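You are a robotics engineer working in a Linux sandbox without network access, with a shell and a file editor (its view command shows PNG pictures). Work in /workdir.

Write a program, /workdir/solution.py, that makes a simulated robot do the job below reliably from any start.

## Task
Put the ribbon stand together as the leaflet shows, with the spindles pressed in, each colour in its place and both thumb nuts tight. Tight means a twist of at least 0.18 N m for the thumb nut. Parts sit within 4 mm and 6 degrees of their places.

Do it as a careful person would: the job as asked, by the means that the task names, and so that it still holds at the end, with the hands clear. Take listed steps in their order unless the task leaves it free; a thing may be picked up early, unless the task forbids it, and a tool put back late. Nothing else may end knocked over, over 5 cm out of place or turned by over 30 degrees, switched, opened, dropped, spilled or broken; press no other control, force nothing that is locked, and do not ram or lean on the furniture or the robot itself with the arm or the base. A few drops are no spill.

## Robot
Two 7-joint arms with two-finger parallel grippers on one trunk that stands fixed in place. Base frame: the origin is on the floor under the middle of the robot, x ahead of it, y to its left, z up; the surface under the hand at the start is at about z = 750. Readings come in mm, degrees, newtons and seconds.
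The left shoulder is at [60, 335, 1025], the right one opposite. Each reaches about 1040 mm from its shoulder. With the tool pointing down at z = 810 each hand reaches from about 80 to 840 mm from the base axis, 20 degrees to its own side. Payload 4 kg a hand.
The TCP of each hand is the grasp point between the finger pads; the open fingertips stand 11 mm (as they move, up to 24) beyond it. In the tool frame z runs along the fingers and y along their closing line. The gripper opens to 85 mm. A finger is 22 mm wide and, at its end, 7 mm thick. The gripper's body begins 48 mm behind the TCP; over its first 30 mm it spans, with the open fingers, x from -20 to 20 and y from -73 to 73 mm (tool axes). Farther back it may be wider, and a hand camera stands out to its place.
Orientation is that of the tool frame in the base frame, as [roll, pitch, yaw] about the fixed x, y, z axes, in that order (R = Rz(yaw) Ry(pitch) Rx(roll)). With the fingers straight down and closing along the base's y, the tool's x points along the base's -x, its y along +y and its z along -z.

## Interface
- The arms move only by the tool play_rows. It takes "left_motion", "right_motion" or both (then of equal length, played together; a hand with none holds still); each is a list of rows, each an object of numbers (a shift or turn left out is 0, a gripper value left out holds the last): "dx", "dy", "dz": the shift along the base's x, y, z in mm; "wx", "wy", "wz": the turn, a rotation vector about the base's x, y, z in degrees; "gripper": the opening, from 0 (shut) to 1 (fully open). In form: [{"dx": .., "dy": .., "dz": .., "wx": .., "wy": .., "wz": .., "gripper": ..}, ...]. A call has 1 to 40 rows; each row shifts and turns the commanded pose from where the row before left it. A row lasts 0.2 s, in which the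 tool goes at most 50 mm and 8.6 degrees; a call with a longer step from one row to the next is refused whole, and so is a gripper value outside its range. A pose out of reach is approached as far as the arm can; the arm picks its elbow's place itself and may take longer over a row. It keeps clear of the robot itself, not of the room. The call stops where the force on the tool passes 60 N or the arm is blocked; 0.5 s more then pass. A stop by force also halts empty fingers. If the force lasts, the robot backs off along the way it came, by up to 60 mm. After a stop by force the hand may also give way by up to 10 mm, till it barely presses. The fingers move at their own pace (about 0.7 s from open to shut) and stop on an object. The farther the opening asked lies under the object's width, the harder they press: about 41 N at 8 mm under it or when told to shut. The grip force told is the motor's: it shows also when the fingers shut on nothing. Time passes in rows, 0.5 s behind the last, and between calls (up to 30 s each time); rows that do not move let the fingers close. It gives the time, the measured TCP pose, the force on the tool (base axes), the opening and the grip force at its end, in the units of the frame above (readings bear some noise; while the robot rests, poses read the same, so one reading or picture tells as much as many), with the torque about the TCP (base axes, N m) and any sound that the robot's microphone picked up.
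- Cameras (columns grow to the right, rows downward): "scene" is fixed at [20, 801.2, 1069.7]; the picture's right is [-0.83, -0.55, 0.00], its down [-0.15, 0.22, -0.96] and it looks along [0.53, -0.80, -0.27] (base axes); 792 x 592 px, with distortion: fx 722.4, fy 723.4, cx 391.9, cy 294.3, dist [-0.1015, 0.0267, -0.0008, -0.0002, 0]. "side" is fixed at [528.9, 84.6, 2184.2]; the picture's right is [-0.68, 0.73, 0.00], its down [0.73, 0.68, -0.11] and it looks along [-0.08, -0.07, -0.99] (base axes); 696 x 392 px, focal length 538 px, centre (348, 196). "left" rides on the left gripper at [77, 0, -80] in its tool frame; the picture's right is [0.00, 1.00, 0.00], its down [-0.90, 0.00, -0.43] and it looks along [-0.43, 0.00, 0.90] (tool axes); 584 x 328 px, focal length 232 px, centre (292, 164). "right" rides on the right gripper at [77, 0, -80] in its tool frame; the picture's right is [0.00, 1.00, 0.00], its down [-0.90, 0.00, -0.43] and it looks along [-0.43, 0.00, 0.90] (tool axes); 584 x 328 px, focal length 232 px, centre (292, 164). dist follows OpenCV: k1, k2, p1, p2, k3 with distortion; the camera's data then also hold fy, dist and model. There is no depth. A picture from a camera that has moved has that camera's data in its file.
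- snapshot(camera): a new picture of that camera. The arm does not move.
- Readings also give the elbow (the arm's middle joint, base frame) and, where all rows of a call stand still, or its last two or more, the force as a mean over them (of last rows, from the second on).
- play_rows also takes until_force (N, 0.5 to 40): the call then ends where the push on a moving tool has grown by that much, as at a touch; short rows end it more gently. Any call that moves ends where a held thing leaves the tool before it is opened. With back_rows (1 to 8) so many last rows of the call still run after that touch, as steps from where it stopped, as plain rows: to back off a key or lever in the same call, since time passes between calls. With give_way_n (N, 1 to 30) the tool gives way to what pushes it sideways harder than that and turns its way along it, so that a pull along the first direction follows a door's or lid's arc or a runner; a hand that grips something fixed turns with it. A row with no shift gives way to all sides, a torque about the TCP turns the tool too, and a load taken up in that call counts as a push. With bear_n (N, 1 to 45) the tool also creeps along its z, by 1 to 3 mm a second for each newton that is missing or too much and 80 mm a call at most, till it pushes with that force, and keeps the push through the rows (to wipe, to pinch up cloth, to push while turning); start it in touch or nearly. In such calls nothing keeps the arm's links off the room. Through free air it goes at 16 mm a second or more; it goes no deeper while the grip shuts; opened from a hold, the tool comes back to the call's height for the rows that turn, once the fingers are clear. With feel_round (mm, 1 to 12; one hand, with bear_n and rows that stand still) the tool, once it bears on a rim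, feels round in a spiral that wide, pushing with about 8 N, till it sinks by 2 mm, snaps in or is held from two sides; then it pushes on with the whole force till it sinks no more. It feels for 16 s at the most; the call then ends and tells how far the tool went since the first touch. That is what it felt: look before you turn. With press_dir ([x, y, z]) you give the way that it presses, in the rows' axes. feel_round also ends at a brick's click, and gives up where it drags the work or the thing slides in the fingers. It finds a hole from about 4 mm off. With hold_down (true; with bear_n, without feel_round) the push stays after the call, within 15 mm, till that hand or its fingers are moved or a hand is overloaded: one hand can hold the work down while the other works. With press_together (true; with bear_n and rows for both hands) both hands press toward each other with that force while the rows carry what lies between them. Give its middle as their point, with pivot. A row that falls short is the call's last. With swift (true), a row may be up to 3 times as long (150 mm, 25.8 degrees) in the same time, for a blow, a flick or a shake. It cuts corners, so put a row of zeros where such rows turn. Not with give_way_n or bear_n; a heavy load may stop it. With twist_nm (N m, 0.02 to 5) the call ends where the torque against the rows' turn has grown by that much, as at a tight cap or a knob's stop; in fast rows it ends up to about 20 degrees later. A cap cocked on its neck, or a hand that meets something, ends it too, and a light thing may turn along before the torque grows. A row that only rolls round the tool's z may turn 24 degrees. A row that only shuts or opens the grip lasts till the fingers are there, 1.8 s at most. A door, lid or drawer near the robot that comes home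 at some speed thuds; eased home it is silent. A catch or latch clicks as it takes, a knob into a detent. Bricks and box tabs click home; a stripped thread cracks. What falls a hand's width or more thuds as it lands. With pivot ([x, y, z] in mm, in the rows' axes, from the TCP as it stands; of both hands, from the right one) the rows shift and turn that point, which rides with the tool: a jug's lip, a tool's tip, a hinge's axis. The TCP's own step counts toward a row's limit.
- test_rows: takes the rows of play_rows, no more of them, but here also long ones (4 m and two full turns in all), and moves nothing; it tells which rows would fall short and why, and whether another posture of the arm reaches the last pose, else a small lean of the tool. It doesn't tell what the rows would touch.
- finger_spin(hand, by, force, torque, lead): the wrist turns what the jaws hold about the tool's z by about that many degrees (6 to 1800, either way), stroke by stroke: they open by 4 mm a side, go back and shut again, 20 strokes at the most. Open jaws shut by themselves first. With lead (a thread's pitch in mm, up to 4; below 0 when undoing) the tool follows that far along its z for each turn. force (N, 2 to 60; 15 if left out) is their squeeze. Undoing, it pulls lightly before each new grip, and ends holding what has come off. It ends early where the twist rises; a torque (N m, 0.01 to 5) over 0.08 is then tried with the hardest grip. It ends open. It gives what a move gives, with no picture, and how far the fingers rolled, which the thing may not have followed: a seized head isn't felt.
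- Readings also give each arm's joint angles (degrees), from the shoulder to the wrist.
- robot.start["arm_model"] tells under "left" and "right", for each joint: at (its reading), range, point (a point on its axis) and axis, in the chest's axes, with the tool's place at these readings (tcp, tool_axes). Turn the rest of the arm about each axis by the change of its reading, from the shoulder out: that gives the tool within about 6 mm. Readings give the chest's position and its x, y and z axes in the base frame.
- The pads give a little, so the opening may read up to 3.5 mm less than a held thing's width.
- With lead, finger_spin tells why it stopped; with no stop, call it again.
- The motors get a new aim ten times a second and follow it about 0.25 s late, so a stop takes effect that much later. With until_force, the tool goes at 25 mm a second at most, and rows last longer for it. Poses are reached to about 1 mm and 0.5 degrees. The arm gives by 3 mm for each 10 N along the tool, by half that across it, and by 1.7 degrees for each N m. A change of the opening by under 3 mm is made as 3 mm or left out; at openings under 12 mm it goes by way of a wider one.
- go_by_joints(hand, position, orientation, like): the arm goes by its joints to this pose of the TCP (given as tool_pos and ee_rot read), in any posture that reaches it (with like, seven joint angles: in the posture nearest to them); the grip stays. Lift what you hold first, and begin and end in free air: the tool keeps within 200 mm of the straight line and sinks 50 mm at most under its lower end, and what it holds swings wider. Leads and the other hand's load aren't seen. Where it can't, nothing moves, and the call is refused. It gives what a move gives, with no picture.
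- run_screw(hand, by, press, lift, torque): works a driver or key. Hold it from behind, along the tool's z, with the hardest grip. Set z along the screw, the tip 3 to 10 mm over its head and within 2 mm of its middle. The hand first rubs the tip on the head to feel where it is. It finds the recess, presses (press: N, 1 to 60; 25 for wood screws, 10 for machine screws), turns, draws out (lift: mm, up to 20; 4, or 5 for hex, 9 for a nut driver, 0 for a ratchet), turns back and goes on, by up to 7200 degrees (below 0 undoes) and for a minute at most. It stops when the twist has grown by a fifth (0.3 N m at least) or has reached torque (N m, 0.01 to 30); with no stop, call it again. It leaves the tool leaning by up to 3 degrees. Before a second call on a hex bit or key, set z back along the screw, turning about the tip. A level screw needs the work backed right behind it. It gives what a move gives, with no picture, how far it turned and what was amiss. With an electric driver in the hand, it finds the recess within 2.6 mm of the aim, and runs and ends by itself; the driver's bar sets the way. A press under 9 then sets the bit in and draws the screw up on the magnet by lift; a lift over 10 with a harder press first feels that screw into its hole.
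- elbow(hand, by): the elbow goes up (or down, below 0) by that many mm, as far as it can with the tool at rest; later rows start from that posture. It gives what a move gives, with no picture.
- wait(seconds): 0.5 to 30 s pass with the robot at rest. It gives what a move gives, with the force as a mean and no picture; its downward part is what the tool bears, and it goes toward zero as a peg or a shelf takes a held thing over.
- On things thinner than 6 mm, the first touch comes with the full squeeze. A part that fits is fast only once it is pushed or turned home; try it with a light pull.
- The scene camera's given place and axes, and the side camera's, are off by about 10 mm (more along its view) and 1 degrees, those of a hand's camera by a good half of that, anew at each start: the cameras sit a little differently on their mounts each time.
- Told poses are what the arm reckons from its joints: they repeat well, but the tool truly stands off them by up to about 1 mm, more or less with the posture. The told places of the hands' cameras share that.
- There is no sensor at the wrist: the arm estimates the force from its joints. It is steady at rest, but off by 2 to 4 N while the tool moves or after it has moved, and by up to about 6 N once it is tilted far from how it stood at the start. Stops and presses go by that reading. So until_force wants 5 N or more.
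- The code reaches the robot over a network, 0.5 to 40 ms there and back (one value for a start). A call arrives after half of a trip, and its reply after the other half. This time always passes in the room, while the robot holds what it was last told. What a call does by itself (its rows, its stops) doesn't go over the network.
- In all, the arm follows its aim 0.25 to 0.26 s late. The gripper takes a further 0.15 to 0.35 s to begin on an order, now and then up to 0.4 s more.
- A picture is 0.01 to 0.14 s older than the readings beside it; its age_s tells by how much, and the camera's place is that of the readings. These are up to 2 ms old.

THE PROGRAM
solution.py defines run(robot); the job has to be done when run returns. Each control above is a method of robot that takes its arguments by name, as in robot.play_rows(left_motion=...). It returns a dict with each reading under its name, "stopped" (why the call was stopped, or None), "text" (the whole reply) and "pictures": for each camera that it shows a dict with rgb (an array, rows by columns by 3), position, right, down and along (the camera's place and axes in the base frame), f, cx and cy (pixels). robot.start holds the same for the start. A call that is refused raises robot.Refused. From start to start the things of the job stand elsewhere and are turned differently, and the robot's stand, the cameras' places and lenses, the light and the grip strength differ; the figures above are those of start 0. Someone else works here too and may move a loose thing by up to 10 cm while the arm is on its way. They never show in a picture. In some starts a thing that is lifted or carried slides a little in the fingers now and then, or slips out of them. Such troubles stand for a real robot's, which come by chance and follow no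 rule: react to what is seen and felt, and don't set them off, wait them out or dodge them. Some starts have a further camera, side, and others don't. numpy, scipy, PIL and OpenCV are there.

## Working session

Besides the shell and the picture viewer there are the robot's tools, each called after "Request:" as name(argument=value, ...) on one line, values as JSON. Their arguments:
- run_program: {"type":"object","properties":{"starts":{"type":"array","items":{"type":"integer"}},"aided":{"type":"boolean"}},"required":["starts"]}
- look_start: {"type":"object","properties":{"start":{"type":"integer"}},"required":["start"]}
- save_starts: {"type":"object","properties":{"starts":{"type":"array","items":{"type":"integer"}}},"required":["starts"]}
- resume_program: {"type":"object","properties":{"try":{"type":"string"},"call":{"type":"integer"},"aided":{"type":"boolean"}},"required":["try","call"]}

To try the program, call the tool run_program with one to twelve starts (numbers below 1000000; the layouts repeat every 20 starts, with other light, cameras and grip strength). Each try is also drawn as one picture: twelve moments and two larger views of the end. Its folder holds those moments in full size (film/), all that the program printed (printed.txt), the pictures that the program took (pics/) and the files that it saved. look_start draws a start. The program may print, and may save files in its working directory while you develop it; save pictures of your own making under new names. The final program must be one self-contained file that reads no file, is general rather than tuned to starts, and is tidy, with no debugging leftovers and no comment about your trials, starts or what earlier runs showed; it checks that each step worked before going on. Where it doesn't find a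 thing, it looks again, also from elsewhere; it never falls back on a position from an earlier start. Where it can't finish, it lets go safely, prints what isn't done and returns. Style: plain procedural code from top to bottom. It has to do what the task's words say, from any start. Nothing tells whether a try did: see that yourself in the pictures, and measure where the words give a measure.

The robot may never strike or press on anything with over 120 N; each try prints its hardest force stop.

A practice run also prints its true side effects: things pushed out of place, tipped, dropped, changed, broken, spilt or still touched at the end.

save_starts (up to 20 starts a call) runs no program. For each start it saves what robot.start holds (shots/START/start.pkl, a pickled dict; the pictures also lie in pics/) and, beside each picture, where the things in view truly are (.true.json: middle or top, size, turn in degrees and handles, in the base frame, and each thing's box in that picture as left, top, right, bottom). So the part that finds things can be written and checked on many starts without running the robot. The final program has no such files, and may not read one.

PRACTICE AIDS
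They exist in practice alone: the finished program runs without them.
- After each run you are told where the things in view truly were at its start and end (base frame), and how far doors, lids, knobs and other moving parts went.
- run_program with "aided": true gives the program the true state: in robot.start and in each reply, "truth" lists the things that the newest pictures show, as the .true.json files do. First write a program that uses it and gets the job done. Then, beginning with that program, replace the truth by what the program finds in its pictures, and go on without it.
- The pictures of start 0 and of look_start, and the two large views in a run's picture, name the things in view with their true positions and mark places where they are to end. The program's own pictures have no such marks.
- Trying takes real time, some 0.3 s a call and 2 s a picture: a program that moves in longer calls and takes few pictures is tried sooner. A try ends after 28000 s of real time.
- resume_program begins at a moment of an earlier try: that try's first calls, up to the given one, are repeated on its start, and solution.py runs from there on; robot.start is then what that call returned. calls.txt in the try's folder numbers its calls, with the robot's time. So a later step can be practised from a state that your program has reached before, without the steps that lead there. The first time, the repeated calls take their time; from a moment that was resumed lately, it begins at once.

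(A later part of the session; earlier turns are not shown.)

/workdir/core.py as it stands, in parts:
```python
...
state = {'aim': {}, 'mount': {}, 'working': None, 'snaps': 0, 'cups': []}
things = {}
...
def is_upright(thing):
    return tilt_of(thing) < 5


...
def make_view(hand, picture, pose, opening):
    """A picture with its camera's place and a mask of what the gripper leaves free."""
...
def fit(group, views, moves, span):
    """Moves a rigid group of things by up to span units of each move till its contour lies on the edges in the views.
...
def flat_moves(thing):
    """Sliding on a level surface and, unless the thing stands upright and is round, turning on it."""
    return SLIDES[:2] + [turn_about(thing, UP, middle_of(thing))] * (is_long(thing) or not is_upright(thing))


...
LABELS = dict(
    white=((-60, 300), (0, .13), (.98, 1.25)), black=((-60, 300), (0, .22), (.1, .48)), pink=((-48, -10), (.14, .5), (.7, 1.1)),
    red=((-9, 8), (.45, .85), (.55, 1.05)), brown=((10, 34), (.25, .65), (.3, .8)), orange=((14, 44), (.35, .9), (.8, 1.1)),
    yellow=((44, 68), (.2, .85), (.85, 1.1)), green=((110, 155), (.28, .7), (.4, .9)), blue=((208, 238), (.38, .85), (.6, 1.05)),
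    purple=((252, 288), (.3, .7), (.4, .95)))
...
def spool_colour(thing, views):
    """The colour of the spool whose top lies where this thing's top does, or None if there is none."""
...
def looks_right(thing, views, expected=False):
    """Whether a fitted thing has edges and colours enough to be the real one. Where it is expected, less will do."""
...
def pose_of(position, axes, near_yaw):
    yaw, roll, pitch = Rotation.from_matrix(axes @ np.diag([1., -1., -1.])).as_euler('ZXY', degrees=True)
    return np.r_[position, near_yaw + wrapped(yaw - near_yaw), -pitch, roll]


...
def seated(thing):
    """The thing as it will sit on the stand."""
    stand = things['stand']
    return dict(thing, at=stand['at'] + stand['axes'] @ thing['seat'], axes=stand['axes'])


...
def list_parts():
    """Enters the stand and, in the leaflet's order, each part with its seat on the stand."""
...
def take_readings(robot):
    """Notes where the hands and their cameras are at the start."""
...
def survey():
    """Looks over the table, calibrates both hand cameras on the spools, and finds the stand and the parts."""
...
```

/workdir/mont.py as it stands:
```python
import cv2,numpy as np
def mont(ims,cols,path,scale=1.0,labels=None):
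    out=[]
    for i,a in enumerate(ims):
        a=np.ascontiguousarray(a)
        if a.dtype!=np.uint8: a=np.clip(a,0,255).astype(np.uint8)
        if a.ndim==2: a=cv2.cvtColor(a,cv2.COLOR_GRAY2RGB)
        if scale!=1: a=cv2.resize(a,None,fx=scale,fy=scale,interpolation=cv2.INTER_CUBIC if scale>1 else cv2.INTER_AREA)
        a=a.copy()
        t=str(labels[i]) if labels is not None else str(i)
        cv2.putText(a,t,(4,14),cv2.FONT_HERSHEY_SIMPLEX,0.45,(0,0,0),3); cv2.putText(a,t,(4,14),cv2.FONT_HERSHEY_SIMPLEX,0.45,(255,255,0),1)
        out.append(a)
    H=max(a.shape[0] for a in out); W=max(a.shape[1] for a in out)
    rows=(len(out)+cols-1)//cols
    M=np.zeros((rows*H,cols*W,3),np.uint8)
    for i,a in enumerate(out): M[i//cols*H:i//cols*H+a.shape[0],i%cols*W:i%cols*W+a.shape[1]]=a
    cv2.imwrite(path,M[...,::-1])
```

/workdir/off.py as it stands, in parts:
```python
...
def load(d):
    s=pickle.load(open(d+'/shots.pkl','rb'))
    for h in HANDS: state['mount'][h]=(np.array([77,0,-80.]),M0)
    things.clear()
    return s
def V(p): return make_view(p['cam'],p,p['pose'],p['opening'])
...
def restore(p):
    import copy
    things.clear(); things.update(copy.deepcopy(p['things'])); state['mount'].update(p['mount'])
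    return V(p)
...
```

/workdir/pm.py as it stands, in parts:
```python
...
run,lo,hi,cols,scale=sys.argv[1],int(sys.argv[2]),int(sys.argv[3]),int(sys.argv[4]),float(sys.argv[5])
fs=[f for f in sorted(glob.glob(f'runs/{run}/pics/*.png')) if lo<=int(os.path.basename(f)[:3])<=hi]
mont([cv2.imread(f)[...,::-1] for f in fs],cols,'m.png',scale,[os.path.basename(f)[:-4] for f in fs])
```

```bash
cd /workdir && cat src/a_geom.py; cat src/d_move.py
```

```text
"""Puts the ribbon stand together with two arms and their hand cameras.

Lengths are in mm, angles in degrees. A hand's pose is [x, y, z, yaw, lean, roll]: yaw is the side its camera is
on, and lean tips the fingers toward that side. A thing is a dict with its kind, the middle of its foot (at), its
axes and its state (loose, lost, held or placed).
"""
import colorsys
import functools
import itertools
import math

import cv2
import numpy as np
from scipy.optimize import least_squares
from scipy.spatial.transform import Rotation

HANDS = ('left', 'right')
UP = np.array([0., 0., 1.])
TABLE, TRAY = 750., 754.
WORKSPACE = (260, 900, -540, 680)
LEAST_LEAN, STEEP_LEAN, MOST_LEAN = -37, 40, 66

# The stand's x points from the guide to the spindles, its y to the leaflet's left.
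BASE_TOP, POST_TOP, STUD_TOP = 20.5, 115., 137.
SPINDLE_X, SPINDLE_YS, POST_YS, GUIDE_X, CHANNEL_YS = 18., (82., 0., -82.), (132., -132.), -42., (105.3, -105.3)
SPINDLE_FOOT, COLLAR_TOP = 7., 24.
STACKS = (('white', 'red', 'pink'), ('yellow', 'green', 'purple'), ('black', 'orange', 'blue', 'brown'))
SPOOL_HEIGHTS = dict(white=42, yellow=28, black=21, red=21, green=28, orange=21, pink=21, purple=28, blue=21, brown=21)

state = {'aim': {}, 'mount': {}, 'working': None, 'snaps': 0, 'cups': []}
things = {}


# ---------------------------------------------------------------- shapes

def polyline(corners, spacing=4.):
    """Rows of a point and its tangent along a closed polygon."""
    corners = np.array(corners, float)
    rows = []
    for a, b in zip(corners, np.roll(corners, -1, 0)):
        length = np.linalg.norm(b - a)
        n = max(1, int(length / spacing))
        rows += [np.r_[a + (b - a) * (i + .5) / n, (b - a) / length] for i in range(n)]
    return np.array(rows)


def ring(x, y, z, radius, spacing=3.5):
    """Rows of a point and its tangent along a level circle."""
    a = np.linspace(0, 2 * np.pi, max(16, int(2 * np.pi * radius / spacing)), endpoint=False)
    return np.c_[x + radius * np.cos(a), y + radius * np.sin(a), z + 0 * a, -np.sin(a), np.cos(a), 0 * a]


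def rectangle(x, y, z, hx, hy):
    return polyline([(x - hx, y - hy, z), (x + hx, y - hy, z), (x + hx, y + hy, z), (x - hx, y + hy, z)])


def shape(edges, rods=(), boxes=(), flanks=(), rims=()):
    """A kind of thing. Its bulk is rods (x, y, radius, foot, top) and boxes (x, y, half x, half y, foot, top). What shows
    of it is sharp edges, round flanks (x, y, radius at the foot and at the top, foot, top) and thin rims (radius, foot, top)."""
    return dict(edges=np.vstack(edges), rods=rods, boxes=boxes, flanks=flanks, rims=rims)


def build_shapes():
    posts = [(SPINDLE_X, y, *part) for y in POST_YS for part in ((8, BASE_TOP, POST_TOP), (3, POST_TOP, STUD_TOP))]
    teeth = [(0, y, 4, half, 14, 40) for y, half in ((-102.5, 7.5), (-41, 28), (41, 28), (102.5, 7.5))]
    comb = [(-110, 0), (-110, 40)]
    for y in (-82, 0, 82):
        comb += [(y - 13, 40), (y - 13, 16), (y + 13, 16), (y + 13, 40)]
    comb += [(110, 40), (110, 0)]
    shapes = dict(
        stand=shape([rectangle(0, 0, BASE_TOP, 55, 145)] + [ring(SPINDLE_X, y, BASE_TOP, 6.2) for y in SPINDLE_YS]
                    + [ring(SPINDLE_X, y, POST_TOP, 8) for y in POST_YS]
                    + [rectangle(GUIDE_X, y, 34, 8.2, 9.2) for y in CHANNEL_YS],
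                    rods=posts, boxes=[(0, 0, 55, 145, 0, BASE_TOP)] + [(GUIDE_X, y, 8.2, 9.2, BASE_TOP, 34) for y in CHANNEL_YS],
                    flanks=[(x, y, radius, radius, foot, top) for x, y, radius, foot, top in posts]),
        spindle=shape([ring(0, 0, 0, 6), ring(0, 0, 119, 3)],
                      rods=[(0, 0, 6, 0, 110), (0, 0, 4.5, 110, 114), (0, 0, 3, 114, 119), (0, 0, 11, 14, 17)],
                      flanks=[(0, 0, 6, 6, 0, 14), (0, 0, 6, 6, 17, 110), (0, 0, 6, 3, 110, 119)], rims=[(11, 14, 17)]),
        guide=shape([polyline([(x, y, z) for y, z in comb]) for x in (-4, 4)]
                    + [[(x, y, z, 1, 0, 0) for y, z in comb for x in np.arange(-2.5, 3)]],
                    boxes=[(0, 0, 4, 110, 0, 16)] + teeth),
        bar=shape([rectangle(0, 0, 12, 14, 145)] + [ring(0, y, 12, 7) for y in SPINDLE_YS] + [ring(0, y, 12, 3.6) for y in POST_YS],
                  boxes=[(0, 0, 14, 145, 0, 12)]),
        nut=shape([ring(0, 0, 14.3, 3.6), ring(0, 0, 14.3, 13)], rods=[(0, 0, 13, 6, 14.3), (0, 0, 6, 0, 6)]),
        cup=shape([ring(0, 0, 14, 10)], rods=[(0, 0, 10, 0, 14)]))
    for colour, height in SPOOL_HEIGHTS.items():
        radii = (6.4, 28) if colour == 'white' else (6.4, 9.2, 21.6, 28)
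        shapes[colour] = shape([ring(0, 0, height, radius) for radius in radii], rods=[(0, 0, 28, 0, height)])
        shapes[colour]['lying'] = shape([ring(0, 0, z, radius) for z in (0, height) for radius in (6.4, 28)],
                                        rods=[(0, 0, 26, 0, height)], flanks=[(0, 0, 26, 26, 2, height - 2)])
    return shapes


SHAPES = build_shapes()


def about_z(angle):
    return Rotation.from_euler('z', angle, degrees=True).as_matrix()


def tipped(angle):
    """The axes of a thing whose top is tipped toward x by this angle."""
    return Rotation.from_euler('y', angle, degrees=True).as_matrix()


def tilt_of(thing):
    return math.degrees(math.acos(np.clip(thing['axes'][2, 2], -1, 1)))


def height_of(kind):
    return SHAPES[kind]['edges'][:, 2].max()


def middle_of(thing):
    return thing['at'] + thing['axes'][:, 2] * height_of(thing['kind']) / 2


def solids(thing):
    """The convex parts of a thing, each given by points on it."""
    form = SHAPES[thing['kind']]
    parts = [[rectangle(x, y, z, hx, hy) for z in ends] for x, y, hx, hy, *ends in form['boxes']]
    parts += [[ring(x, y, z, radius) for z in ends] for x, y, radius, *ends in form['rods']]
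    return [np.vstack(part)[:, :3] @ thing['axes'].T + thing['at'] for part in parts]


def bottom_and_top(thing):
    heights = np.vstack(solids(thing))[:, 2]
    return heights.min(), heights.max()


def is_long(thing):
    return bool(SHAPES[thing['kind']]['boxes'])


def is_upright(thing):
    return tilt_of(thing) < 5


def is_lying(thing):
    return tilt_of(thing) > 75


def looks_of(thing):
    """The shape by which a thing shows, as it stands or lies."""
    form = SHAPES[thing['kind']]
    return form.get('lying', form) if is_lying(thing) else form


def heading(vector):
    return math.degrees(math.atan2(vector[1], vector[0]))


def wrapped(angle):
    return (angle + 180) % 360 - 180


def tool_axes(pose):
    return Rotation.from_euler('ZXY', [pose[3], pose[5], -pose[4]], degrees=True).as_matrix() @ np.diag([1., -1., -1.])


def fingertip(opening):
    """How far the fingertips stand beyond the TCP."""
    return math.sqrt(57.15 ** 2 - (opening / 2 - 5.5) ** 2) - 32.9


def gripper_parts(opening):
    """The gripper as convex outlines in the tool's y and z, each with its extent along x."""
    pad, tip = opening / 2, fingertip(opening)
    swing = math.radians(34) - math.asin((pad - 5.5) / 57.15)
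    knuckle_y, knuckle_z = 30.6 + 31.8 * math.cos(swing), -83 + 31.8 * math.sin(swing)
    finger = [(pad, tip), (pad + 7, tip), (pad + 12, tip - 5), (pad + 30, tip - 48), (pad, tip - 38)]
    outer = [(pad + 1, tip - 38), (pad + 14, tip - 38), (pad + 30, tip - 48), (knuckle_y + 6, knuckle_z + 4),
             (knuckle_y + 4, knuckle_z - 7), (26, -90)]
    inner = [(pad + 2, tip - 39), (pad + 14, tip - 41), (pad + 14, tip - 49), (18, -82), (6, -82), (6, -72)]
    parts = [([(side * y, z) for y, z in outline], -half, half)
             for side in (-1, 1) for outline, half in ((finger, 11), (outer, 13), (inner, 20))]
    for half_y, z0, z1, x0, x1 in ((22, -48, -80, -20, 20), (40, -76, -200, -40, 40), (28, -74, -120, -60, -28),
                                   (46, -68, -115, 40, 100), (40, -200, -355, -48, 48)):
        parts.append(([(-half_y, z0), (half_y, z0), (half_y, z1), (-half_y, z1)], x0, x1))
    return parts


# ---------------------------------------------------------------- moving

SHOULDERS = dict(left=np.array([60., 335., 1025.]), right=np.array([60., -335., 1025.]))
PARK_X, PARK_Y = 400, 430
CLEAR, SLIDE_ROOM = TABLE + STUD_TOP + 12, 20


def pose_of(position, axes, near_yaw):
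    yaw, roll, pitch = Rotation.from_matrix(axes @ np.diag([1., -1., -1.])).as_euler('ZXY', degrees=True)
    return np.r_[position, near_yaw + wrapped(yaw - near_yaw), -pitch, roll]


def measured(hand):
    axes = Rotation.from_euler('xyz', state['reading'][hand + '_ee_rot'], degrees=True).as_matrix()
    return pose_of(state['reading'][hand + '_tool_pos'], axes, state['aim'][hand][3])


def opening(hand):
    return state['reading'][hand + '_opening']


def azimuth(hand, point):
    return heading(point[:3] - SHOULDERS[hand])


def wrist(hand, pose):
    """Where the wrist is, from the shoulder."""
    return pose[:3] - 309.5 * tool_axes(pose)[:, 2] - SHOULDERS[hand]


def reaches(hand, pose):
    """Whether an arm can take a pose and stay clear of the other one, which is parked."""
    turn, from_shoulder = 125 if pose[4] > 12 else 182, wrist(hand, pose)
    x, y, _ = np.array([pose[:3], SHOULDERS[hand] + from_shoulder]).T
    gap = np.hypot(x - PARK_X, np.maximum(0, PARK_Y + y * np.sign(SHOULDERS[hand][1]))).min()
    return 270 < np.linalg.norm(from_shoulder) < 720 and abs(pose[3] - azimuth(hand, pose)) < turn and gap > 180


def within_reach(hand, pose):
    """The pose, shifted level toward or away from the shoulder as far as the arm needs."""
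    x, y, z = wrist(hand, pose)
    distance = np.clip(math.hypot(x, y), 310, math.sqrt(705 ** 2 - z ** 2))
    return pose + np.array([x, y, 0, 0, 0, 0]) * (distance / math.hypot(x, y) - 1)


def raised(pose, by):
    return pose + [0, 0, by, 0, 0, 0]


def at_least(pose, z):
    return raised(pose, max(0, z - pose[2]))


def holds(hand, thing):
    return -5 < opening(hand) - GRIPS[thing['kind']][0] < 3


def play(hand, rows, **options):
    """Plays rows with one hand and keeps track of what it holds and hears. Returns why it was stopped, if it was."""
    for i in range(0, len(rows), 40):
        state['reading'] = state['robot'].play_rows(**{hand + '_motion': rows[i:i + 40]}, **options)
        state['snaps'] += 'snap' in str(state['reading'].get('heard'))
        if state['reading']['stopped']:
            break
    for thing in things.values():
        if thing['state'] == 'held' and thing['hand'] == hand:
            pose, (offset, axes) = measured(hand), thing['grip']
            thing['at'], thing['axes'] = pose[:3] + tool_axes(pose) @ offset, tool_axes(pose) @ axes
            thing['state'] = 'held' if holds(hand, thing) else 'lost'
    return state['reading']['stopped']


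def move(hand, poses, step=40, width=None, rest=1, trim=.4, **options):
    """Moves along straight lines through the poses, resting at each. Returns whether the hand got there.

    The next move makes up for the share trim of what the hand ends off its aim, or for all of it if that is much.
    A hand that is held off its aim by what it grips wants no trim."""
    rows, last = [], state['aim'][hand]
    for pose in poses:
        count = math.ceil(max(np.linalg.norm((pose - last)[:3]) / step, np.linalg.norm((pose - last)[3:]) / 8))
        path = np.linspace(last, pose, count + 1)
        for a, b in zip(path, path[1:]):
            turn = Rotation.from_matrix(tool_axes(b) @ tool_axes(a).T).as_rotvec(degrees=True)
            rows.append(dict(zip(('dx', 'dy', 'dz', 'wx', 'wy', 'wz'), np.r_[(b - a)[:3], turn].tolist())))
        rows, last = rows + [{} for _ in range(rest if count else 0)], pose
    rows = rows or [{}]
    if width is not None:
        rows[0]['gripper'] = min(1, width / 85)
    stopped = play(hand, rows, **options)
    state['aim'][hand] = last
    error = measured(hand) - last
    arrived = not stopped and np.abs(error).max() < 3.5
    state['aim'][hand] = last + error * (1 if stopped or (trim and not arrived) else trim)
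    return arrived


def set_fingers(hand, width):
    play(hand, [{'gripper': min(1, width / 85)}])


def bear(hand, force, turns=(0,) * 10, **options):
    """Presses straight down with a force, and meanwhile makes these small turns about the vertical."""
    play(hand, [{'wz': turn} for turn in turns], bear_n=force, press_dir=[0, 0, -1], **options)
    state['aim'][hand] = measured(hand)


def plain_posture(hand, pose):
    """Goes by the joints to a high pose, so that the elbow ends up on top and no joint is near its end."""
    orientation = Rotation.from_matrix(tool_axes(pose)).as_euler('xyz', degrees=True)
    try:
        state['reading'] = state['robot'].go_by_joints(hand=hand, position=pose[:3].tolist(), orientation=orientation.tolist(),
                                                       like=[0, 25, 0, 75, 0, 70, 0])
    except state['robot'].Refused:
        move(hand, [pose])
        return
    state['aim'][hand] = pose
    state['aim'][hand] = measured(hand)


def clear_height(pose):
    """The height at which a hand that is turned as in this pose clears everything, also if its load slides or swings down."""
    tool, depths = tool_axes(pose), [28]
    for thing in (thing for thing in things.values() if thing['state'] == 'held'):
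        load = dict(thing, at=tool @ thing['grip'][0], axes=tool @ thing['grip'][1])
        depths += [SLIDE_ROOM - bottom_and_top(load)[0], np.linalg.norm(load['at']) * (thing['kind'] == 'spindle')]
    return CLEAR + max(depths)


def travel(hand, goal, width=None):
    """Goes to a pose at a height that clears everything, after the other hand has made room. Returns whether it got there."""
    if state['working'] not in (None, hand):
        park(state['working'])
    state['working'] = hand
    height = max(clear_height(state['aim'][hand]), clear_height(goal))
    for attempt in range(3):
        if attempt == 2:
            move(hand, [at_least(state['aim'][hand], height + 70)])
            plain_posture(hand, np.r_[SHOULDERS[hand][:2] + [450, 0], height + 70, 0, 0, 0])
        if state['aim'][hand][2] < height - 3 and np.abs(state['aim'][hand] - goal).max() > 8:
            move(hand, [at_least(state['aim'][hand], height)], step=25)
        start, end = state['aim'][hand], at_least(goal, state['aim'][hand][2] if attempt == 1 else height)
        middle = within_reach(hand, (start + end) / 2)
        detour = [middle] if np.linalg.norm(middle - (start + end) / 2) > 25 else []
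        if move(hand, detour + [end, goal], width=width, rest=2):
            return True
    return False


def park(hand):
    """Draws a hand back to its own side."""
    side = 1 if hand == 'left' else -1
    travel(hand, np.array([PARK_X, side * PARK_Y, CLEAR + 45, side * 45, 0, 0.]))
    state['working'] = None


def look(hand):
    picture = state['robot'].snapshot(camera=hand)['pictures'][hand]
    return make_view(hand, picture, measured(hand), opening(hand))


def viewpoint(hand, point, height, yaw, lean):
    """The pose at this height from which the camera sees the point just ahead of the fingers."""
    pose = np.array([0, 0, height, yaw, lean, 0.])
    offset, axes = state['mount'][hand]
    eye, ray = tool_axes(pose) @ offset, tool_axes(pose) @ axes @ [0, -.14, 1]
    pose[:2] = (point - eye - ray * (point[2] - height - eye[2]) / ray[2])[:2]
    return within_reach(hand, pose)


def look_round(hand, point, angles, height, width=85):
    """Pictures of a point from several sides, given as pairs of yaw and lean."""
    views = []
    for yaw, lean in angles:
        travel(hand, viewpoint(hand, point, height, yaw, lean), width=width)
        views.append(look(hand))
    return views
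```

Request:
save_starts(starts=[175,178])

```text
shots/175: start.pkl, pics/000_scene.true.json, pics/000_right.true.json, pics/000_left.true.json, pics/000_side.true.json
shots/178: start.pkl, pics/000_scene.true.json, pics/000_right.true.json, pics/000_left.true.json, pics/000_side.true.json
```

```bash
cd /workdir && nproc && ls runs | awk -F_ '{print $1}' | sort | uniq -c | tr '\n' ' '; ls runs/*/shots.pkl | wc -l
```

```text
2
      1 002       1 003       1 004       1 005       1 006       1 007       1 008       1 009       1 010       8 011       3 012       6 013       6 014      12 015       6 016      12 017      12 018       8 019      12 020      12 021       1 022      12 023      12 024       1 025      12 026       8 027      12 028 151
```

```bash
cd /workdir && cat > rep.py <<'E'
"""Replay of a final-build run from its pictures."""
import json,os,types
from off import *
def replay(run,start):
    st=pickle.load(open(f'shots/{start}/start.pkl','rb'))
    list_parts(); take_readings(types.SimpleNamespace(start=st)); told=dict(state['mount'])
    P={}
    for f in sorted(glob.glob(f'runs/{run}/pics/*.png'))[4:]:
        n,hand=os.path.basename(f)[:-4].split('_'); j=json.load(open(f[:-3]+'json'))
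        ax=Rotation.from_matrix(np.array([j['right'],j['down'],j['along']]).T).as_matrix()
        tool=ax@told[hand][1].T
        pose=pose_of(np.array(j['position'])-tool@told[hand][0],tool,0)
        P[int(n)]=dict(j,rgb=cv2.imread(f)[...,::-1],cam=hand,pose=pose,opening=85)
    return P
def W(p,o=85): return make_view(p['cam'],p,p['pose'],o)
def fake_survey(P):
    it=iter(sorted(P))
    def nxt(hand):
        n=next(it); assert P[n]['cam']==hand,n; return W(P[n])
    core.look=nxt; core.travel=lambda *a,**k: True; core.plain_posture=lambda *a: None
    return survey()
E
cat > t101.py <<'E'
from rep import *
P=replay('028_start175',175)
print(fake_survey(P))
for t in things.values(): print(t['name'],t['at'],round(t['quality'],2))
print(state['mount'])
pickle.dump((P,dict(things),{k:v for k,v in state.items() if k!='robot'}),open('r175.pkl','wb'))
E
time python3 t101.py
```

```text
True
stand [614.95  -0.71 750.  ] 0.74
spindle 1 [633.6  348.03 754.  ] 0.56
spindle 2 [635.82 403.12 754.  ] 0.53
spindle 3 [631.46 292.79 754.  ] 0.5
white [565.52 360.01 754.  ] 0.4
yellow [ 573.2  -365.55  754.  ] 0.88
black [482.03 319.56 754.  ] 0.64
red [ 480.41 -402.46  754.  ] 0.88
green [478.26 231.61 754.  ] 0.58
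orange [ 562.27 -270.89  754.  ] 0.89
pink [485.85 407.32 754.  ] 0.7
purple [ 480.56 -226.97  754.  ] 0.87
blue [ 480.45 -314.7   754.  ] 0.9
brown [562.06 272.09 754.  ] 0.59
guide [ 638.26 -314.79  754.  ] 0.7
bar [456.64   6.91 749.22] 0.75
nut 1 [634.13 237.94 754.  ] 0.61
nut 2 [592.22 204.29 754.  ] 0.5
{'left': (array([ 80.36,  -5.49, -72.05]), array([[ 0.  , -0.9 , -0.43],
       [ 1.  ,  0.  ,  0.  ],
       [-0.  , -0.43,  0.9 ]])), 'right': (array([ 74.68,  -0.01, -80.37]), array([[-0.  , -0.9 , -0.43],
       [ 1.  , -0.  , -0.01],
       [ 0.  , -0.43,  0.9 ]]))}
real	0m19.328s
user	0m22.678s
sys	0m0.522s
```

```bash
cd /workdir && cat > t102.py <<'E'
from rep import *
import colorsys
P,T,S=pickle.load(open('r175.pkl','rb')); things.update(T); state.update(S)
def tint(thing,views):
    out=[]
    o=colorsys.rgb_to_hsv
    def spy(*a):
        r=o(*a); out.append(np.array([r[0]*360,r[1],r[2]])); return r
    colorsys.rgb_to_hsv=spy; c=spool_colour(thing,views); colorsys.rgb_to_hsv=o
    return c,out
def test(name,ns,o=85):
    t=things[name]; t['state']='lost'
    vs=[W(P[n],o) for n in ns]; tr=dict(t); tr['quality'],tr['seen']=fit([tr],vs,flat_moves(tr),4)
    print(name,ns,round(tr['quality'],2),tr['seen'],(tr['at']-t['at'])[:2],looks_right(tr,vs,True),tint(tr,vs) if name in LABELS else '')
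    t['state']='loose'
for k in ('spindle 1','spindle 2'): things[k].update(seated(things[k]),state='placed')
for ns in ([108],[178],[180],[249],[251],[253],[256],[110,112,114,117],[182,184,186,188]): test('spindle 3',ns,48)
for k in ('spindle 3','white','yellow','black','red','green','orange'): things[k].update(seated(things[k]),state='placed')
for ns in ([405],[451],[517],[536],[582],[646],[649],[407,409,411,413],[454,456,458,460],[519,521,523,525]): test('pink',ns)
for ns in ([710],[712,714,716,718],[720],[723]): test('brown',ns)
E
time python3 t102.py
```

```text
spindle 3 [108] 0.45 61 [-0.28  0.61] True 
spindle 3 [178] 0.45 60 [-0.26  0.38] False 
spindle 3 [180] 0.35 108 [-0.71  0.47] False 
spindle 3 [249] 0.37 60 [-0.46  0.42] False 
spindle 3 [251] 0.49 109 [-0.74 -0.3 ] True 
spindle 3 [253] 0.57 60 [-0.5   0.33] True 
spindle 3 [256] 0.68 96 [-0.09  0.85] True 
spindle 3 [110, 112, 114, 117] 0.5 416 [-0.11  0.38] True 
spindle 3 [182, 184, 186, 188] 0.47 391 [-0.64  0.24] True 
pink [405] 0.3 120 [-0.12  1.09] False ('white', [array([301.19,   0.04,   0.99], dtype=float32)])
pink [451] 0.5 120 [-0.25  0.  ] False (None, [array([304.96,   0.19,   0.99], dtype=float32)])
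pink [517] 0.43 120 [-0.47  0.36] False ('white', [array([300.24,   0.12,   0.99], dtype=float32)])
pink [536] 0.45 120 [-0.47  0.41] False ('white', [array([299.57,   0.1 ,   0.99], dtype=float32)])
pink [582] 0.47 120 [-0.46  0.37] False ('white', [array([300.86,   0.1 ,   0.99], dtype=float32)])
pink [646] 0.66 120 [-0.51  0.02] True (None, [array([310.66,   0.17,   0.99], dtype=float32)])
pink [649] 0.81 120 [-0.23  0.17] True ('pink', [array([327.82,   0.41,   1.  ], dtype=float32)])
pink [407, 409, 411, 413] 0.39 480 [-0.18  0.54] False ('white', [array([300.26,   0.09,   0.99], dtype=float32)])
pink [454, 456, 458, 460] 0.45 480 [-0.52  0.11] False ('white', [array([306.32,   0.13,   0.99], dtype=float32)])
pink [519, 521, 523, 525] 0.37 480 [-0.46  0.51] False ('white', [array([299.87,   0.07,   0.99], dtype=float32)])
brown [710] 0.38 120 [0.11 0.01] False ('brown', [array([19.35,  0.4 ,  0.75], dtype=float32)])
brown [712, 714, 716, 718] 0.56 480 [ 0.15 -0.15] True ('brown', [array([20.2 ,  0.38,  0.72], dtype=float32)])
brown [720] 0.53 120 [0.08 0.22] True ('brown', [array([19.78,  0.4 ,  0.72], dtype=float32)])
brown [723] 0.87 120 [-0.06 -0.15] True ('brown', [array([20.69,  0.41,  0.49], dtype=float32)])
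real	0m1.216s
user	0m1.268s
sys	0m0.148s
```

```bash
cd /workdir && cat > t103.py <<'E'
import glob,cv2,numpy as np,os
R={}
for d in sorted(glob.glob('runs/0[12]*_start*')):
    s=d.split('start')[1]
    for h,n in (('left','003'),('right','006')):
        f=f'{d}/pics/{n}_{h}.png'
        if os.path.exists(f) and (s,h) not in R:
            im=cv2.imread(f)[:200].astype(float); b,g,r=im.transpose(2,0,1)
            green=(b<.6*g)&(r<1.1*g)&(g>30)
            R[s,h]=(np.median(g[green]),(im.min(2)>250).mean(),d)
for h in ('left','right'):
    L=sorted([(v[0],round(v[1],3),k[0],v[2][5:8]) for k,v in R.items() if k[1]==h])
    print(h,len(L),np.percentile([l[0] for l in L],[0,5,25,50,75,95,100]))
    print([(int(a),float(b),c,d) for a,b,c,d in L[-8:]]); print([(int(a),float(b),c,d) for a,b,c,d in L[:4]])
    print('burnt',[(int(a),float(b),c,d) for a,b,c,d in sorted(L,key=lambda l:-l[1])[:8]])
E
python3 t103.py
```

```text
left 119 [ 80.   86.9  96.  104.  113.  132.  153. ]
[(129, 0.052, '211', '023'), (132, 0.002, '127', '020'), (132, 0.003, '68', '015'), (134, 0.043, '110', '017'), (136, 0.016, '91', '018'), (136, 0.065, '175', '028'), (142, 0.005, '152', '024'), (153, 0.095, '103', '017')]
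[(80, 0.0, '209', '023'), (84, 0.0, '88', '018'), (85, 0.0, '218', '023'), (86, 0.0, '184', '028')]
burnt [(153, 0.095, '103', '017'), (136, 0.065, '175', '028'), (129, 0.052, '211', '023'), (134, 0.043, '110', '017'), (125, 0.038, '210', '023'), (124, 0.03, '118', '017'), (128, 0.018, '85', '018'), (105, 0.016, '220', '027')]
right 111 [ 67.   88.  103.  109.  120.5 140.5 161. ]
[(138, 0.008, '128', '020'), (140, 0.015, '110', '017'), (141, 0.04, '127', '020'), (143, 0.107, '141', '024'), (147, 0.014, '99', '018'), (155, 0.04, '152', '024'), (158, 0.157, '211', '023'), (161, 0.153, '215', '023')]
[(67, 0.0, '85', '018'), (81, 0.0, '214', '023'), (84, 0.002, '121', '020'), (85, 0.0, '163', '026')]
burnt [(158, 0.157, '211', '023'), (161, 0.153, '215', '023'), (143, 0.107, '141', '024'), (121, 0.05, '203', '023'), (141, 0.04, '127', '020'), (155, 0.04, '152', '024'), (125, 0.025, '218', '023'), (119, 0.018, '181', '028')]
```

```bash
cd /workdir && cat > t104.py <<'E'
from off import *
import colorsys,sys
from multiprocessing import Pool
def tint(thing,views):
    out=[]
    o=colorsys.rgb_to_hsv
    def spy(*a):
        r=o(*a); out.append((r[0]*360,r[1],r[2])); return r
    colorsys.rgb_to_hsv=spy; c=spool_colour(thing,views); colorsys.rgb_to_hsv=o
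    return out[0] if out else None
def job(d):
    cv2.setNumThreads(1)
    s=pickle.load(open(d+'/shots.pkl','rb')); R=[]; rng=np.random.default_rng(1)
    for i,p in enumerate(s[:-1]):
        if p['tag']!='take': continue
        v=restore(p)
        c=[t for t in things.values() if t['state']=='loose' and t['kind']!='stand' and is_upright(t)]
        c=[t for t in c if t['name']==next((u['name'] for u in things.values() if u['kind']!='stand' and u['state']!='placed'),'')]
        if not c: continue
        t=c[0]; nx=s[i+1]['things'][t['name']]
        near=s[i-1]['tag']=='take'
        if not near and np.linalg.norm(nx['at']-t['at'])>4: moved=True
        else: moved=False
        t['state']='lost'
        for g in (1,1.15,1.3):
            v=V(dict(p,rgb=np.clip(p['rgb']*float(g),0,255)))
            tr=dict(t); q,n=fit([tr],[v],flat_moves(tr),4)
            R.append(dict(d=d,i=i,kind=t['kind'],near=near,g=g,q=q,n=n,shift=np.linalg.norm(tr['at']-t['at']),moved=moved,fake=0,tint=tint(tr,[v]) if t['kind'] in LABELS else None))
        v=V(p)
        for dist in (7,12,25,60):
            a=rng.uniform(0,6.3); t0=dict(t,at=t['at']+dist*np.array([np.cos(a),np.sin(a),0])); tr=dict(t0)
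            q,n=fit([tr],[v],flat_moves(tr),4)
            R.append(dict(d=d,i=i,kind=t['kind'],near=near,g=1,q=q,n=n,shift=np.linalg.norm(tr['at']-t0['at']),err=np.linalg.norm(tr['at']-t['at']),moved=moved,fake=dist,tint=None))
    return R
ds=[d for d in sorted(glob.glob('runs/0[12]*_start*')) if d[5:8] in ('017','020','023','024','026') and glob.glob(d+'/shots.pkl')]
with Pool(2) as P: R=sum(P.map(job,ds),[])
pickle.dump(R,open('t104.pkl','wb')); print(len(R))
E
time OMP_NUM_THREADS=1 OPENBLAS_NUM_THREADS=1 python3 t104.py
```

```text
11641
real	2m11.973s
user	3m40.238s
sys	0m4.253s
```

```bash
cd /workdir && cat > t105.py <<'E'
import pickle,numpy as np
np.set_printoptions(precision=2,suppress=True,linewidth=170)
R=pickle.load(open('t104.pkl','rb'))
grp=lambda k: k if k in('spindle','nut','bar','guide','white') else 'spool'
for k in ('spindle','white','spool','guide','bar','nut'):
    for near in (False,True):
        S=[r for r in R if grp(r['kind'])==k and r['near']==near and not r['moved']]
        s=f'{k:8}{"near" if near else "far ":5}'
        for g in (1,1.15,1.3): s+=f' g{g}:'+str(np.percentile([r['q'] for r in S if r['g']==g and not r['fake']],[0,2,50]))
        s+=' shift'+str(np.percentile([r['shift'] for r in S if r['g']==1 and not r['fake']],[50,95,100]))
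        F=[r for r in S if r['fake'] and r['err']>3]
        s+=' fake'+str(np.percentile([r['q'] for r in F],[50,99,100]))+' <2:'+str(np.percentile([0]+[r['q'] for r in F if r['shift']<2],[95,100]))
        print(s)
print([(r['d'][5:],r['kind'],round(r['q'],2),round(r['shift'],1)) for r in R if r['moved'] and r['g']==1 and not r['fake']])
for k in ('white','pink','red','brown','orange','yellow','green','blue','purple','black'):
    for g in (1,1.15):
        T=np.array([r['tint'] for r in R if r['kind']==k and r['g']==g and r['tint'] and not r['moved']]); T[:,0]=(T[:,0]+68)%360-68
        print(k,g,len(T),*[np.percentile(T[:,j],[0,3,50,97,100]) for j in range(3)])
W=np.array([r['tint'] for r in R if r['kind']=='white' and r['tint'] and not r['moved']]); print(W[(W[:,0]>285)&(W[:,0]<352)])
E
python3 t105.py
```

```text
spindle far   g1:[0.23 0.61 0.73] g1.15:[0.26 0.5  0.73] g1.3:[0.27 0.38 0.71] shift[0.46 1.33 4.74] fake[0.28 0.57 0.74] <2:[0.44 0.53]
spindle near  g1:[0.19 0.26 0.71] g1.15:[0.19 0.28 0.71] g1.3:[0.19 0.26 0.7 ] shift[0.31 1.43 5.17] fake[0.31 0.55 0.65] <2:[0.4  0.44]
white   far   g1:[0.69 0.71 0.87] g1.15:[0.41 0.45 0.85] g1.3:[0.3  0.31 0.69] shift[0.36 0.88 2.92] fake[0.18 0.35 0.39] <2:[0.3  0.39]
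white   near  g1:[0.67 0.72 0.82] g1.15:[0.63 0.7  0.82] g1.3:[0.51 0.56 0.79] shift[0.3  0.7  0.88] fake[0.2  0.29 0.31] <2:[0.25 0.26]
spool   far   g1:[0.76 0.82 0.95] g1.15:[0.46 0.61 0.93] g1.3:[0.2  0.36 0.85] shift[0.37 0.95 2.26] fake[0.24 0.35 0.38] <2:[0.32 0.36]
spool   near  g1:[0.08 0.16 0.91] g1.15:[0.09 0.17 0.91] g1.3:[0.1  0.19 0.9 ] shift[0.46 1.08 7.29] fake[0.18 0.31 0.98] <2:[0.29 0.98]
guide   far   g1:[0.56 0.57 0.69] g1.15:[0.58 0.59 0.7 ] g1.3:[0.58 0.6  0.7 ] shift[0.48 0.96 1.17] fake[0.42 0.61 0.61] <2:[0.58 0.6 ]
guide   near  g1:[0.57 0.6  0.69] g1.15:[0.59 0.62 0.71] g1.3:[0.6  0.63 0.72] shift[0.48 1.24 1.75] fake[0.39 0.61 0.64] <2:[0.54 0.57]
bar     far   g1:[0.83 0.85 0.93] g1.15:[0.83 0.84 0.93] g1.3:[0.78 0.81 0.93] shift[0.86 1.69 2.26] fake[0.41 0.69 0.7 ] <2:[0.69 0.69]
bar     near  g1:[0.14 0.62 0.89] g1.15:[0.17 0.62 0.89] g1.3:[0.19 0.63 0.9 ] shift[0.41 1.11 2.53] fake[0.14 0.7  0.71] <2:[0.39 0.65]
nut     far   g1:[0.65 0.7  0.8 ] g1.15:[0.46 0.68 0.79] g1.3:[0.46 0.56 0.78] shift[0.41 0.96 1.66] fake[0.24 0.4  0.44] <2:[0.33 0.38]
nut     near  g1:[0.23 0.53 0.73] g1.15:[0.25 0.54 0.74] g1.3:[0.25 0.55 0.75] shift[0.45 0.98 4.2 ] fake[0.22 0.38 0.48] <2:[0.31 0.35]
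[('017_start111', 'nut', 0.85, np.float64(1.4)), ('017_start112', 'spindle', 0.4, np.float64(3.0)), ('017_start112', 'spindle', 0.37, np.float64(3.1)), ('017_start112', 'spindle', 0.35, np.float64(4.7)), ('017_start112', 'spindle', 0.38, np.float64(4.0)), ('017_start117', 'spindle', 0.29, np.float64(2.0)), ('017_start117', 'spindle', 0.37, np.float64(5.1)), ('017_start117', 'spindle', 0.45, np.float64(3.6)), ('017_start117', 'spindle', 0.75, np.float64(5.1)), ('023_start200', 'spindle', 0.31, np.float64(4.5)), ('026_start165', 'guide', 0.44, np.float64(1.8))]
white 1 106 [184.52 217.72 223.8  229.69 235.72] [0.   0.03 0.08 0.13 0.15] [1.   1.02 1.09 1.18 1.25]
white 1.15 106 [  0.     0.   225.27 240.   245.01] [0.   0.   0.08 0.13 0.15] [1.   1.   1.08 1.18 1.25]
pink 1 89 [-48.96 -38.78 -33.06 -29.16 -26.85] [0.17 0.2  0.38 0.42 0.43] [0.87 0.94 0.99 1.01 1.02]
pink 1.15 89 [-60.   -52.03 -32.19 -28.04 -20.98] [0.09 0.12 0.38 0.42 0.43] [0.87 0.94 1.   1.01 1.03]
red 1 91 [-4.39 -3.99 -2.22  0.17  0.74] [0.55 0.58 0.66 0.71 0.72] [0.72 0.78 0.87 0.96 0.97]
red 1.15 91 [-4.37 -4.03 -1.78  1.17  4.59] [0.51 0.56 0.66 0.71 0.72] [0.72 0.78 0.92 1.   1.  ]
brown 1 89 [16.82 18.35 19.98 22.34 23.5 ] [0.37 0.39 0.44 0.48 0.5 ] [0.42 0.43 0.5  0.64 0.74]
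brown 1.15 89 [16.73 18.1  20.38 23.49 25.78] [0.36 0.38 0.45 0.51 0.51] [0.42 0.44 0.51 0.72 0.85]
orange 1 90 [19.08 20.4  22.51 31.62 33.52] [0.57 0.59 0.71 0.78 0.8 ] [0.89 0.9  0.98 0.99 1.  ]
orange 1.15 90 [19.08 20.4  23.01 39.83 42.62] [0.53 0.55 0.71 0.78 0.8 ] [0.89 0.9  0.99 1.   1.  ]
yellow 1 90 [42.23 48.59 53.21 58.07 59.71] [0.09 0.45 0.69 0.75 0.76] [0.96 0.97 0.99 1.03 1.03]
yellow 1.15 90 [28.45 49.   55.04 60.   60.  ] [0.08 0.39 0.68 0.75 0.76] [0.96 0.98 1.   1.02 1.03]
green 1 88 [125.81 126.96 135.6  140.09 140.96] [0.44 0.46 0.53 0.57 0.58] [0.54 0.56 0.62 0.78 0.84]
green 1.15 88 [120.79 123.95 135.66 140.09 140.97] [0.44 0.46 0.54 0.57 0.58] [0.54 0.56 0.63 0.89 0.97]
blue 1 89 [222.   222.89 225.47 226.97 228.59] [0.56 0.59 0.66 0.73 0.73] [0.74 0.77 0.85 0.94 0.98]
blue 1.15 89 [218.63 221.44 225.27 227.27 232.69] [0.49 0.56 0.66 0.72 0.74] [0.74 0.77 0.85 0.99 1.  ]
purple 1 88 [258.86 260.35 263.21 270.96 274.1 ] [0.48 0.5  0.55 0.59 0.6 ] [0.64 0.65 0.71 0.84 0.87]
purple 1.15 88 [257.98 259.21 263.72 274.07 288.42] [0.47 0.48 0.55 0.59 0.6 ] [0.64 0.65 0.71 0.93 0.99]
black 1 90 [-66.94 -47.35 228.12 271.88 288.96] [0.02 0.02 0.09 0.14 0.18] [0.21 0.23 0.26 0.33 0.36]
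black 1.15 90 [-62.17 -51.95 221.11 260.35 289.95] [0.02 0.02 0.09 0.14 0.18] [0.21 0.23 0.26 0.36 0.42]
[]
```

```bash
cd /workdir && for r in 017_start103 017_start110 023_start211 023_start210 017_start118; do echo $r; cat runs/$r/printed.txt | head -3; grep SURVEY runs/$r/log.txt | sed -E "s/array\(\[[^]]*\]\), //g; s/np.float64//g; s/[()']//g" | cut -c1-330; grep -c SEARCH runs/$r/log.txt; grep calibrate runs/$r/log.txt; done
```

```text
017_start103
Not done: spindle 1, spindle 2, spindle 3, white, yellow, black, red, green, orange, pink, purple, blue, brown, guide, bar, nut 1, nut 2
clock 103.6 pictures 20
   98.9 SURVEY False [stand, 0.48, spindle 1, 0.54, spindle 2, 0.52, spindle 3, 0.51, yellow, 0.67, black, 0.78, red, 0.68, green, 0.73, orange, 0.68, pink, 0.72, purple, 0.7, blue, 0.72, brown, 0.67, guide, 0.55, bar, 0.46, nut 1, 0.64, nut 2, 0.64]
1
   26.8  calibrate left 0.04 [ 83.1   2.5 -80.4]
   35.8  calibrate right 0.19 [ 78.9  -2.4 -70.1]
017_start110
The ribbon stand is put together.
clock 971.7 pictures 91
   68.4 SURVEY True [stand, 0.69, spindle 1, 0.7, spindle 2, 0.7, spindle 3, 0.68, white, 0.87, yellow, 0.86, black, 0.91, red, 0.85, green, 0.88, orange, 0.9, pink, 0.9, purple, 0.89, blue, 0.91, brown, 0.85, guide, 0.69, bar, 0.7, nut 1, 0.75, nut 2, 0.74]
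1
   27.9  calibrate left 0.16 [ 82.8   4.8 -90.9]
   37.0  calibrate right 0.06 [ 79.6   4.2 -85.7]
023_start211
[('spindle 1', 'placed', True), ('spindle 2', 'placed', True), ('spindle 3', 'loose', False), ('white', 'loose', True)]
clock 1467.7 pictures 160
   52.2 SURVEY True [stand, 0.56, spindle 1, 0.7, spindle 2, 0.67, spindle 3, 0.66, white, 0.84, yellow, 0.65, black, 0.9, red, 0.73, green, 0.88, orange, 0.73, pink, 0.91, purple, 0.81, blue, 0.8, brown, 0.87, guide, 0.63, bar, 0.66, nut 1, 0.8, nut 2, 0.73]
10
   26.7  calibrate left 0.11 [ 78.6  -6.2 -74.7]
   40.9  calibrate right 0.22 [ 78.1   2.  -75.5]
023_start210
[('spindle 1', 'placed', True), ('spindle 2', 'lost', False), ('spindle 3', 'loose', False), ('white', 'loose', True)]
clock 1482.4 pictures 165
   52.3 SURVEY True [stand, 0.73, spindle 1, 0.69, spindle 2, 0.66, spindle 3, 0.66, white, 0.87, yellow, 0.89, black, 0.92, red, 0.88, green, 0.9, orange, 0.92, pink, 0.9, purple, 0.89, blue, 0.92, brown, 0.91, guide, 0.68, bar, 0.8, nut 1, 0.7, nut 2, 0.65]
8
   26.8  calibrate left 0.06 [ 73.    0.  -79.6]
   40.7  calibrate right 0.07 [ 74.8  -0.5 -81.5]
017_start118
The ribbon stand is put together.
clock 937.5 pictures 85
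   40.9 SURVEY True [stand, 0.85, spindle 1, 0.72, spindle 2, 0.7, spindle 3, 0.69, white, 0.91, yellow, 0.94, black, 0.97, red, 0.94, green, 0.94, orange, 0.95, pink, 0.95, purple, 0.94, blue, 0.93, brown, 0.94, guide, 0.7, bar, 0.93, nut 1, 0.79, nut 2, 0.76]
0
   24.8  calibrate left 0.06 [ 81.2  -0.1 -81.7]
   33.8  calibrate right 0.06 [ 79.6   3.4 -76.5]
```

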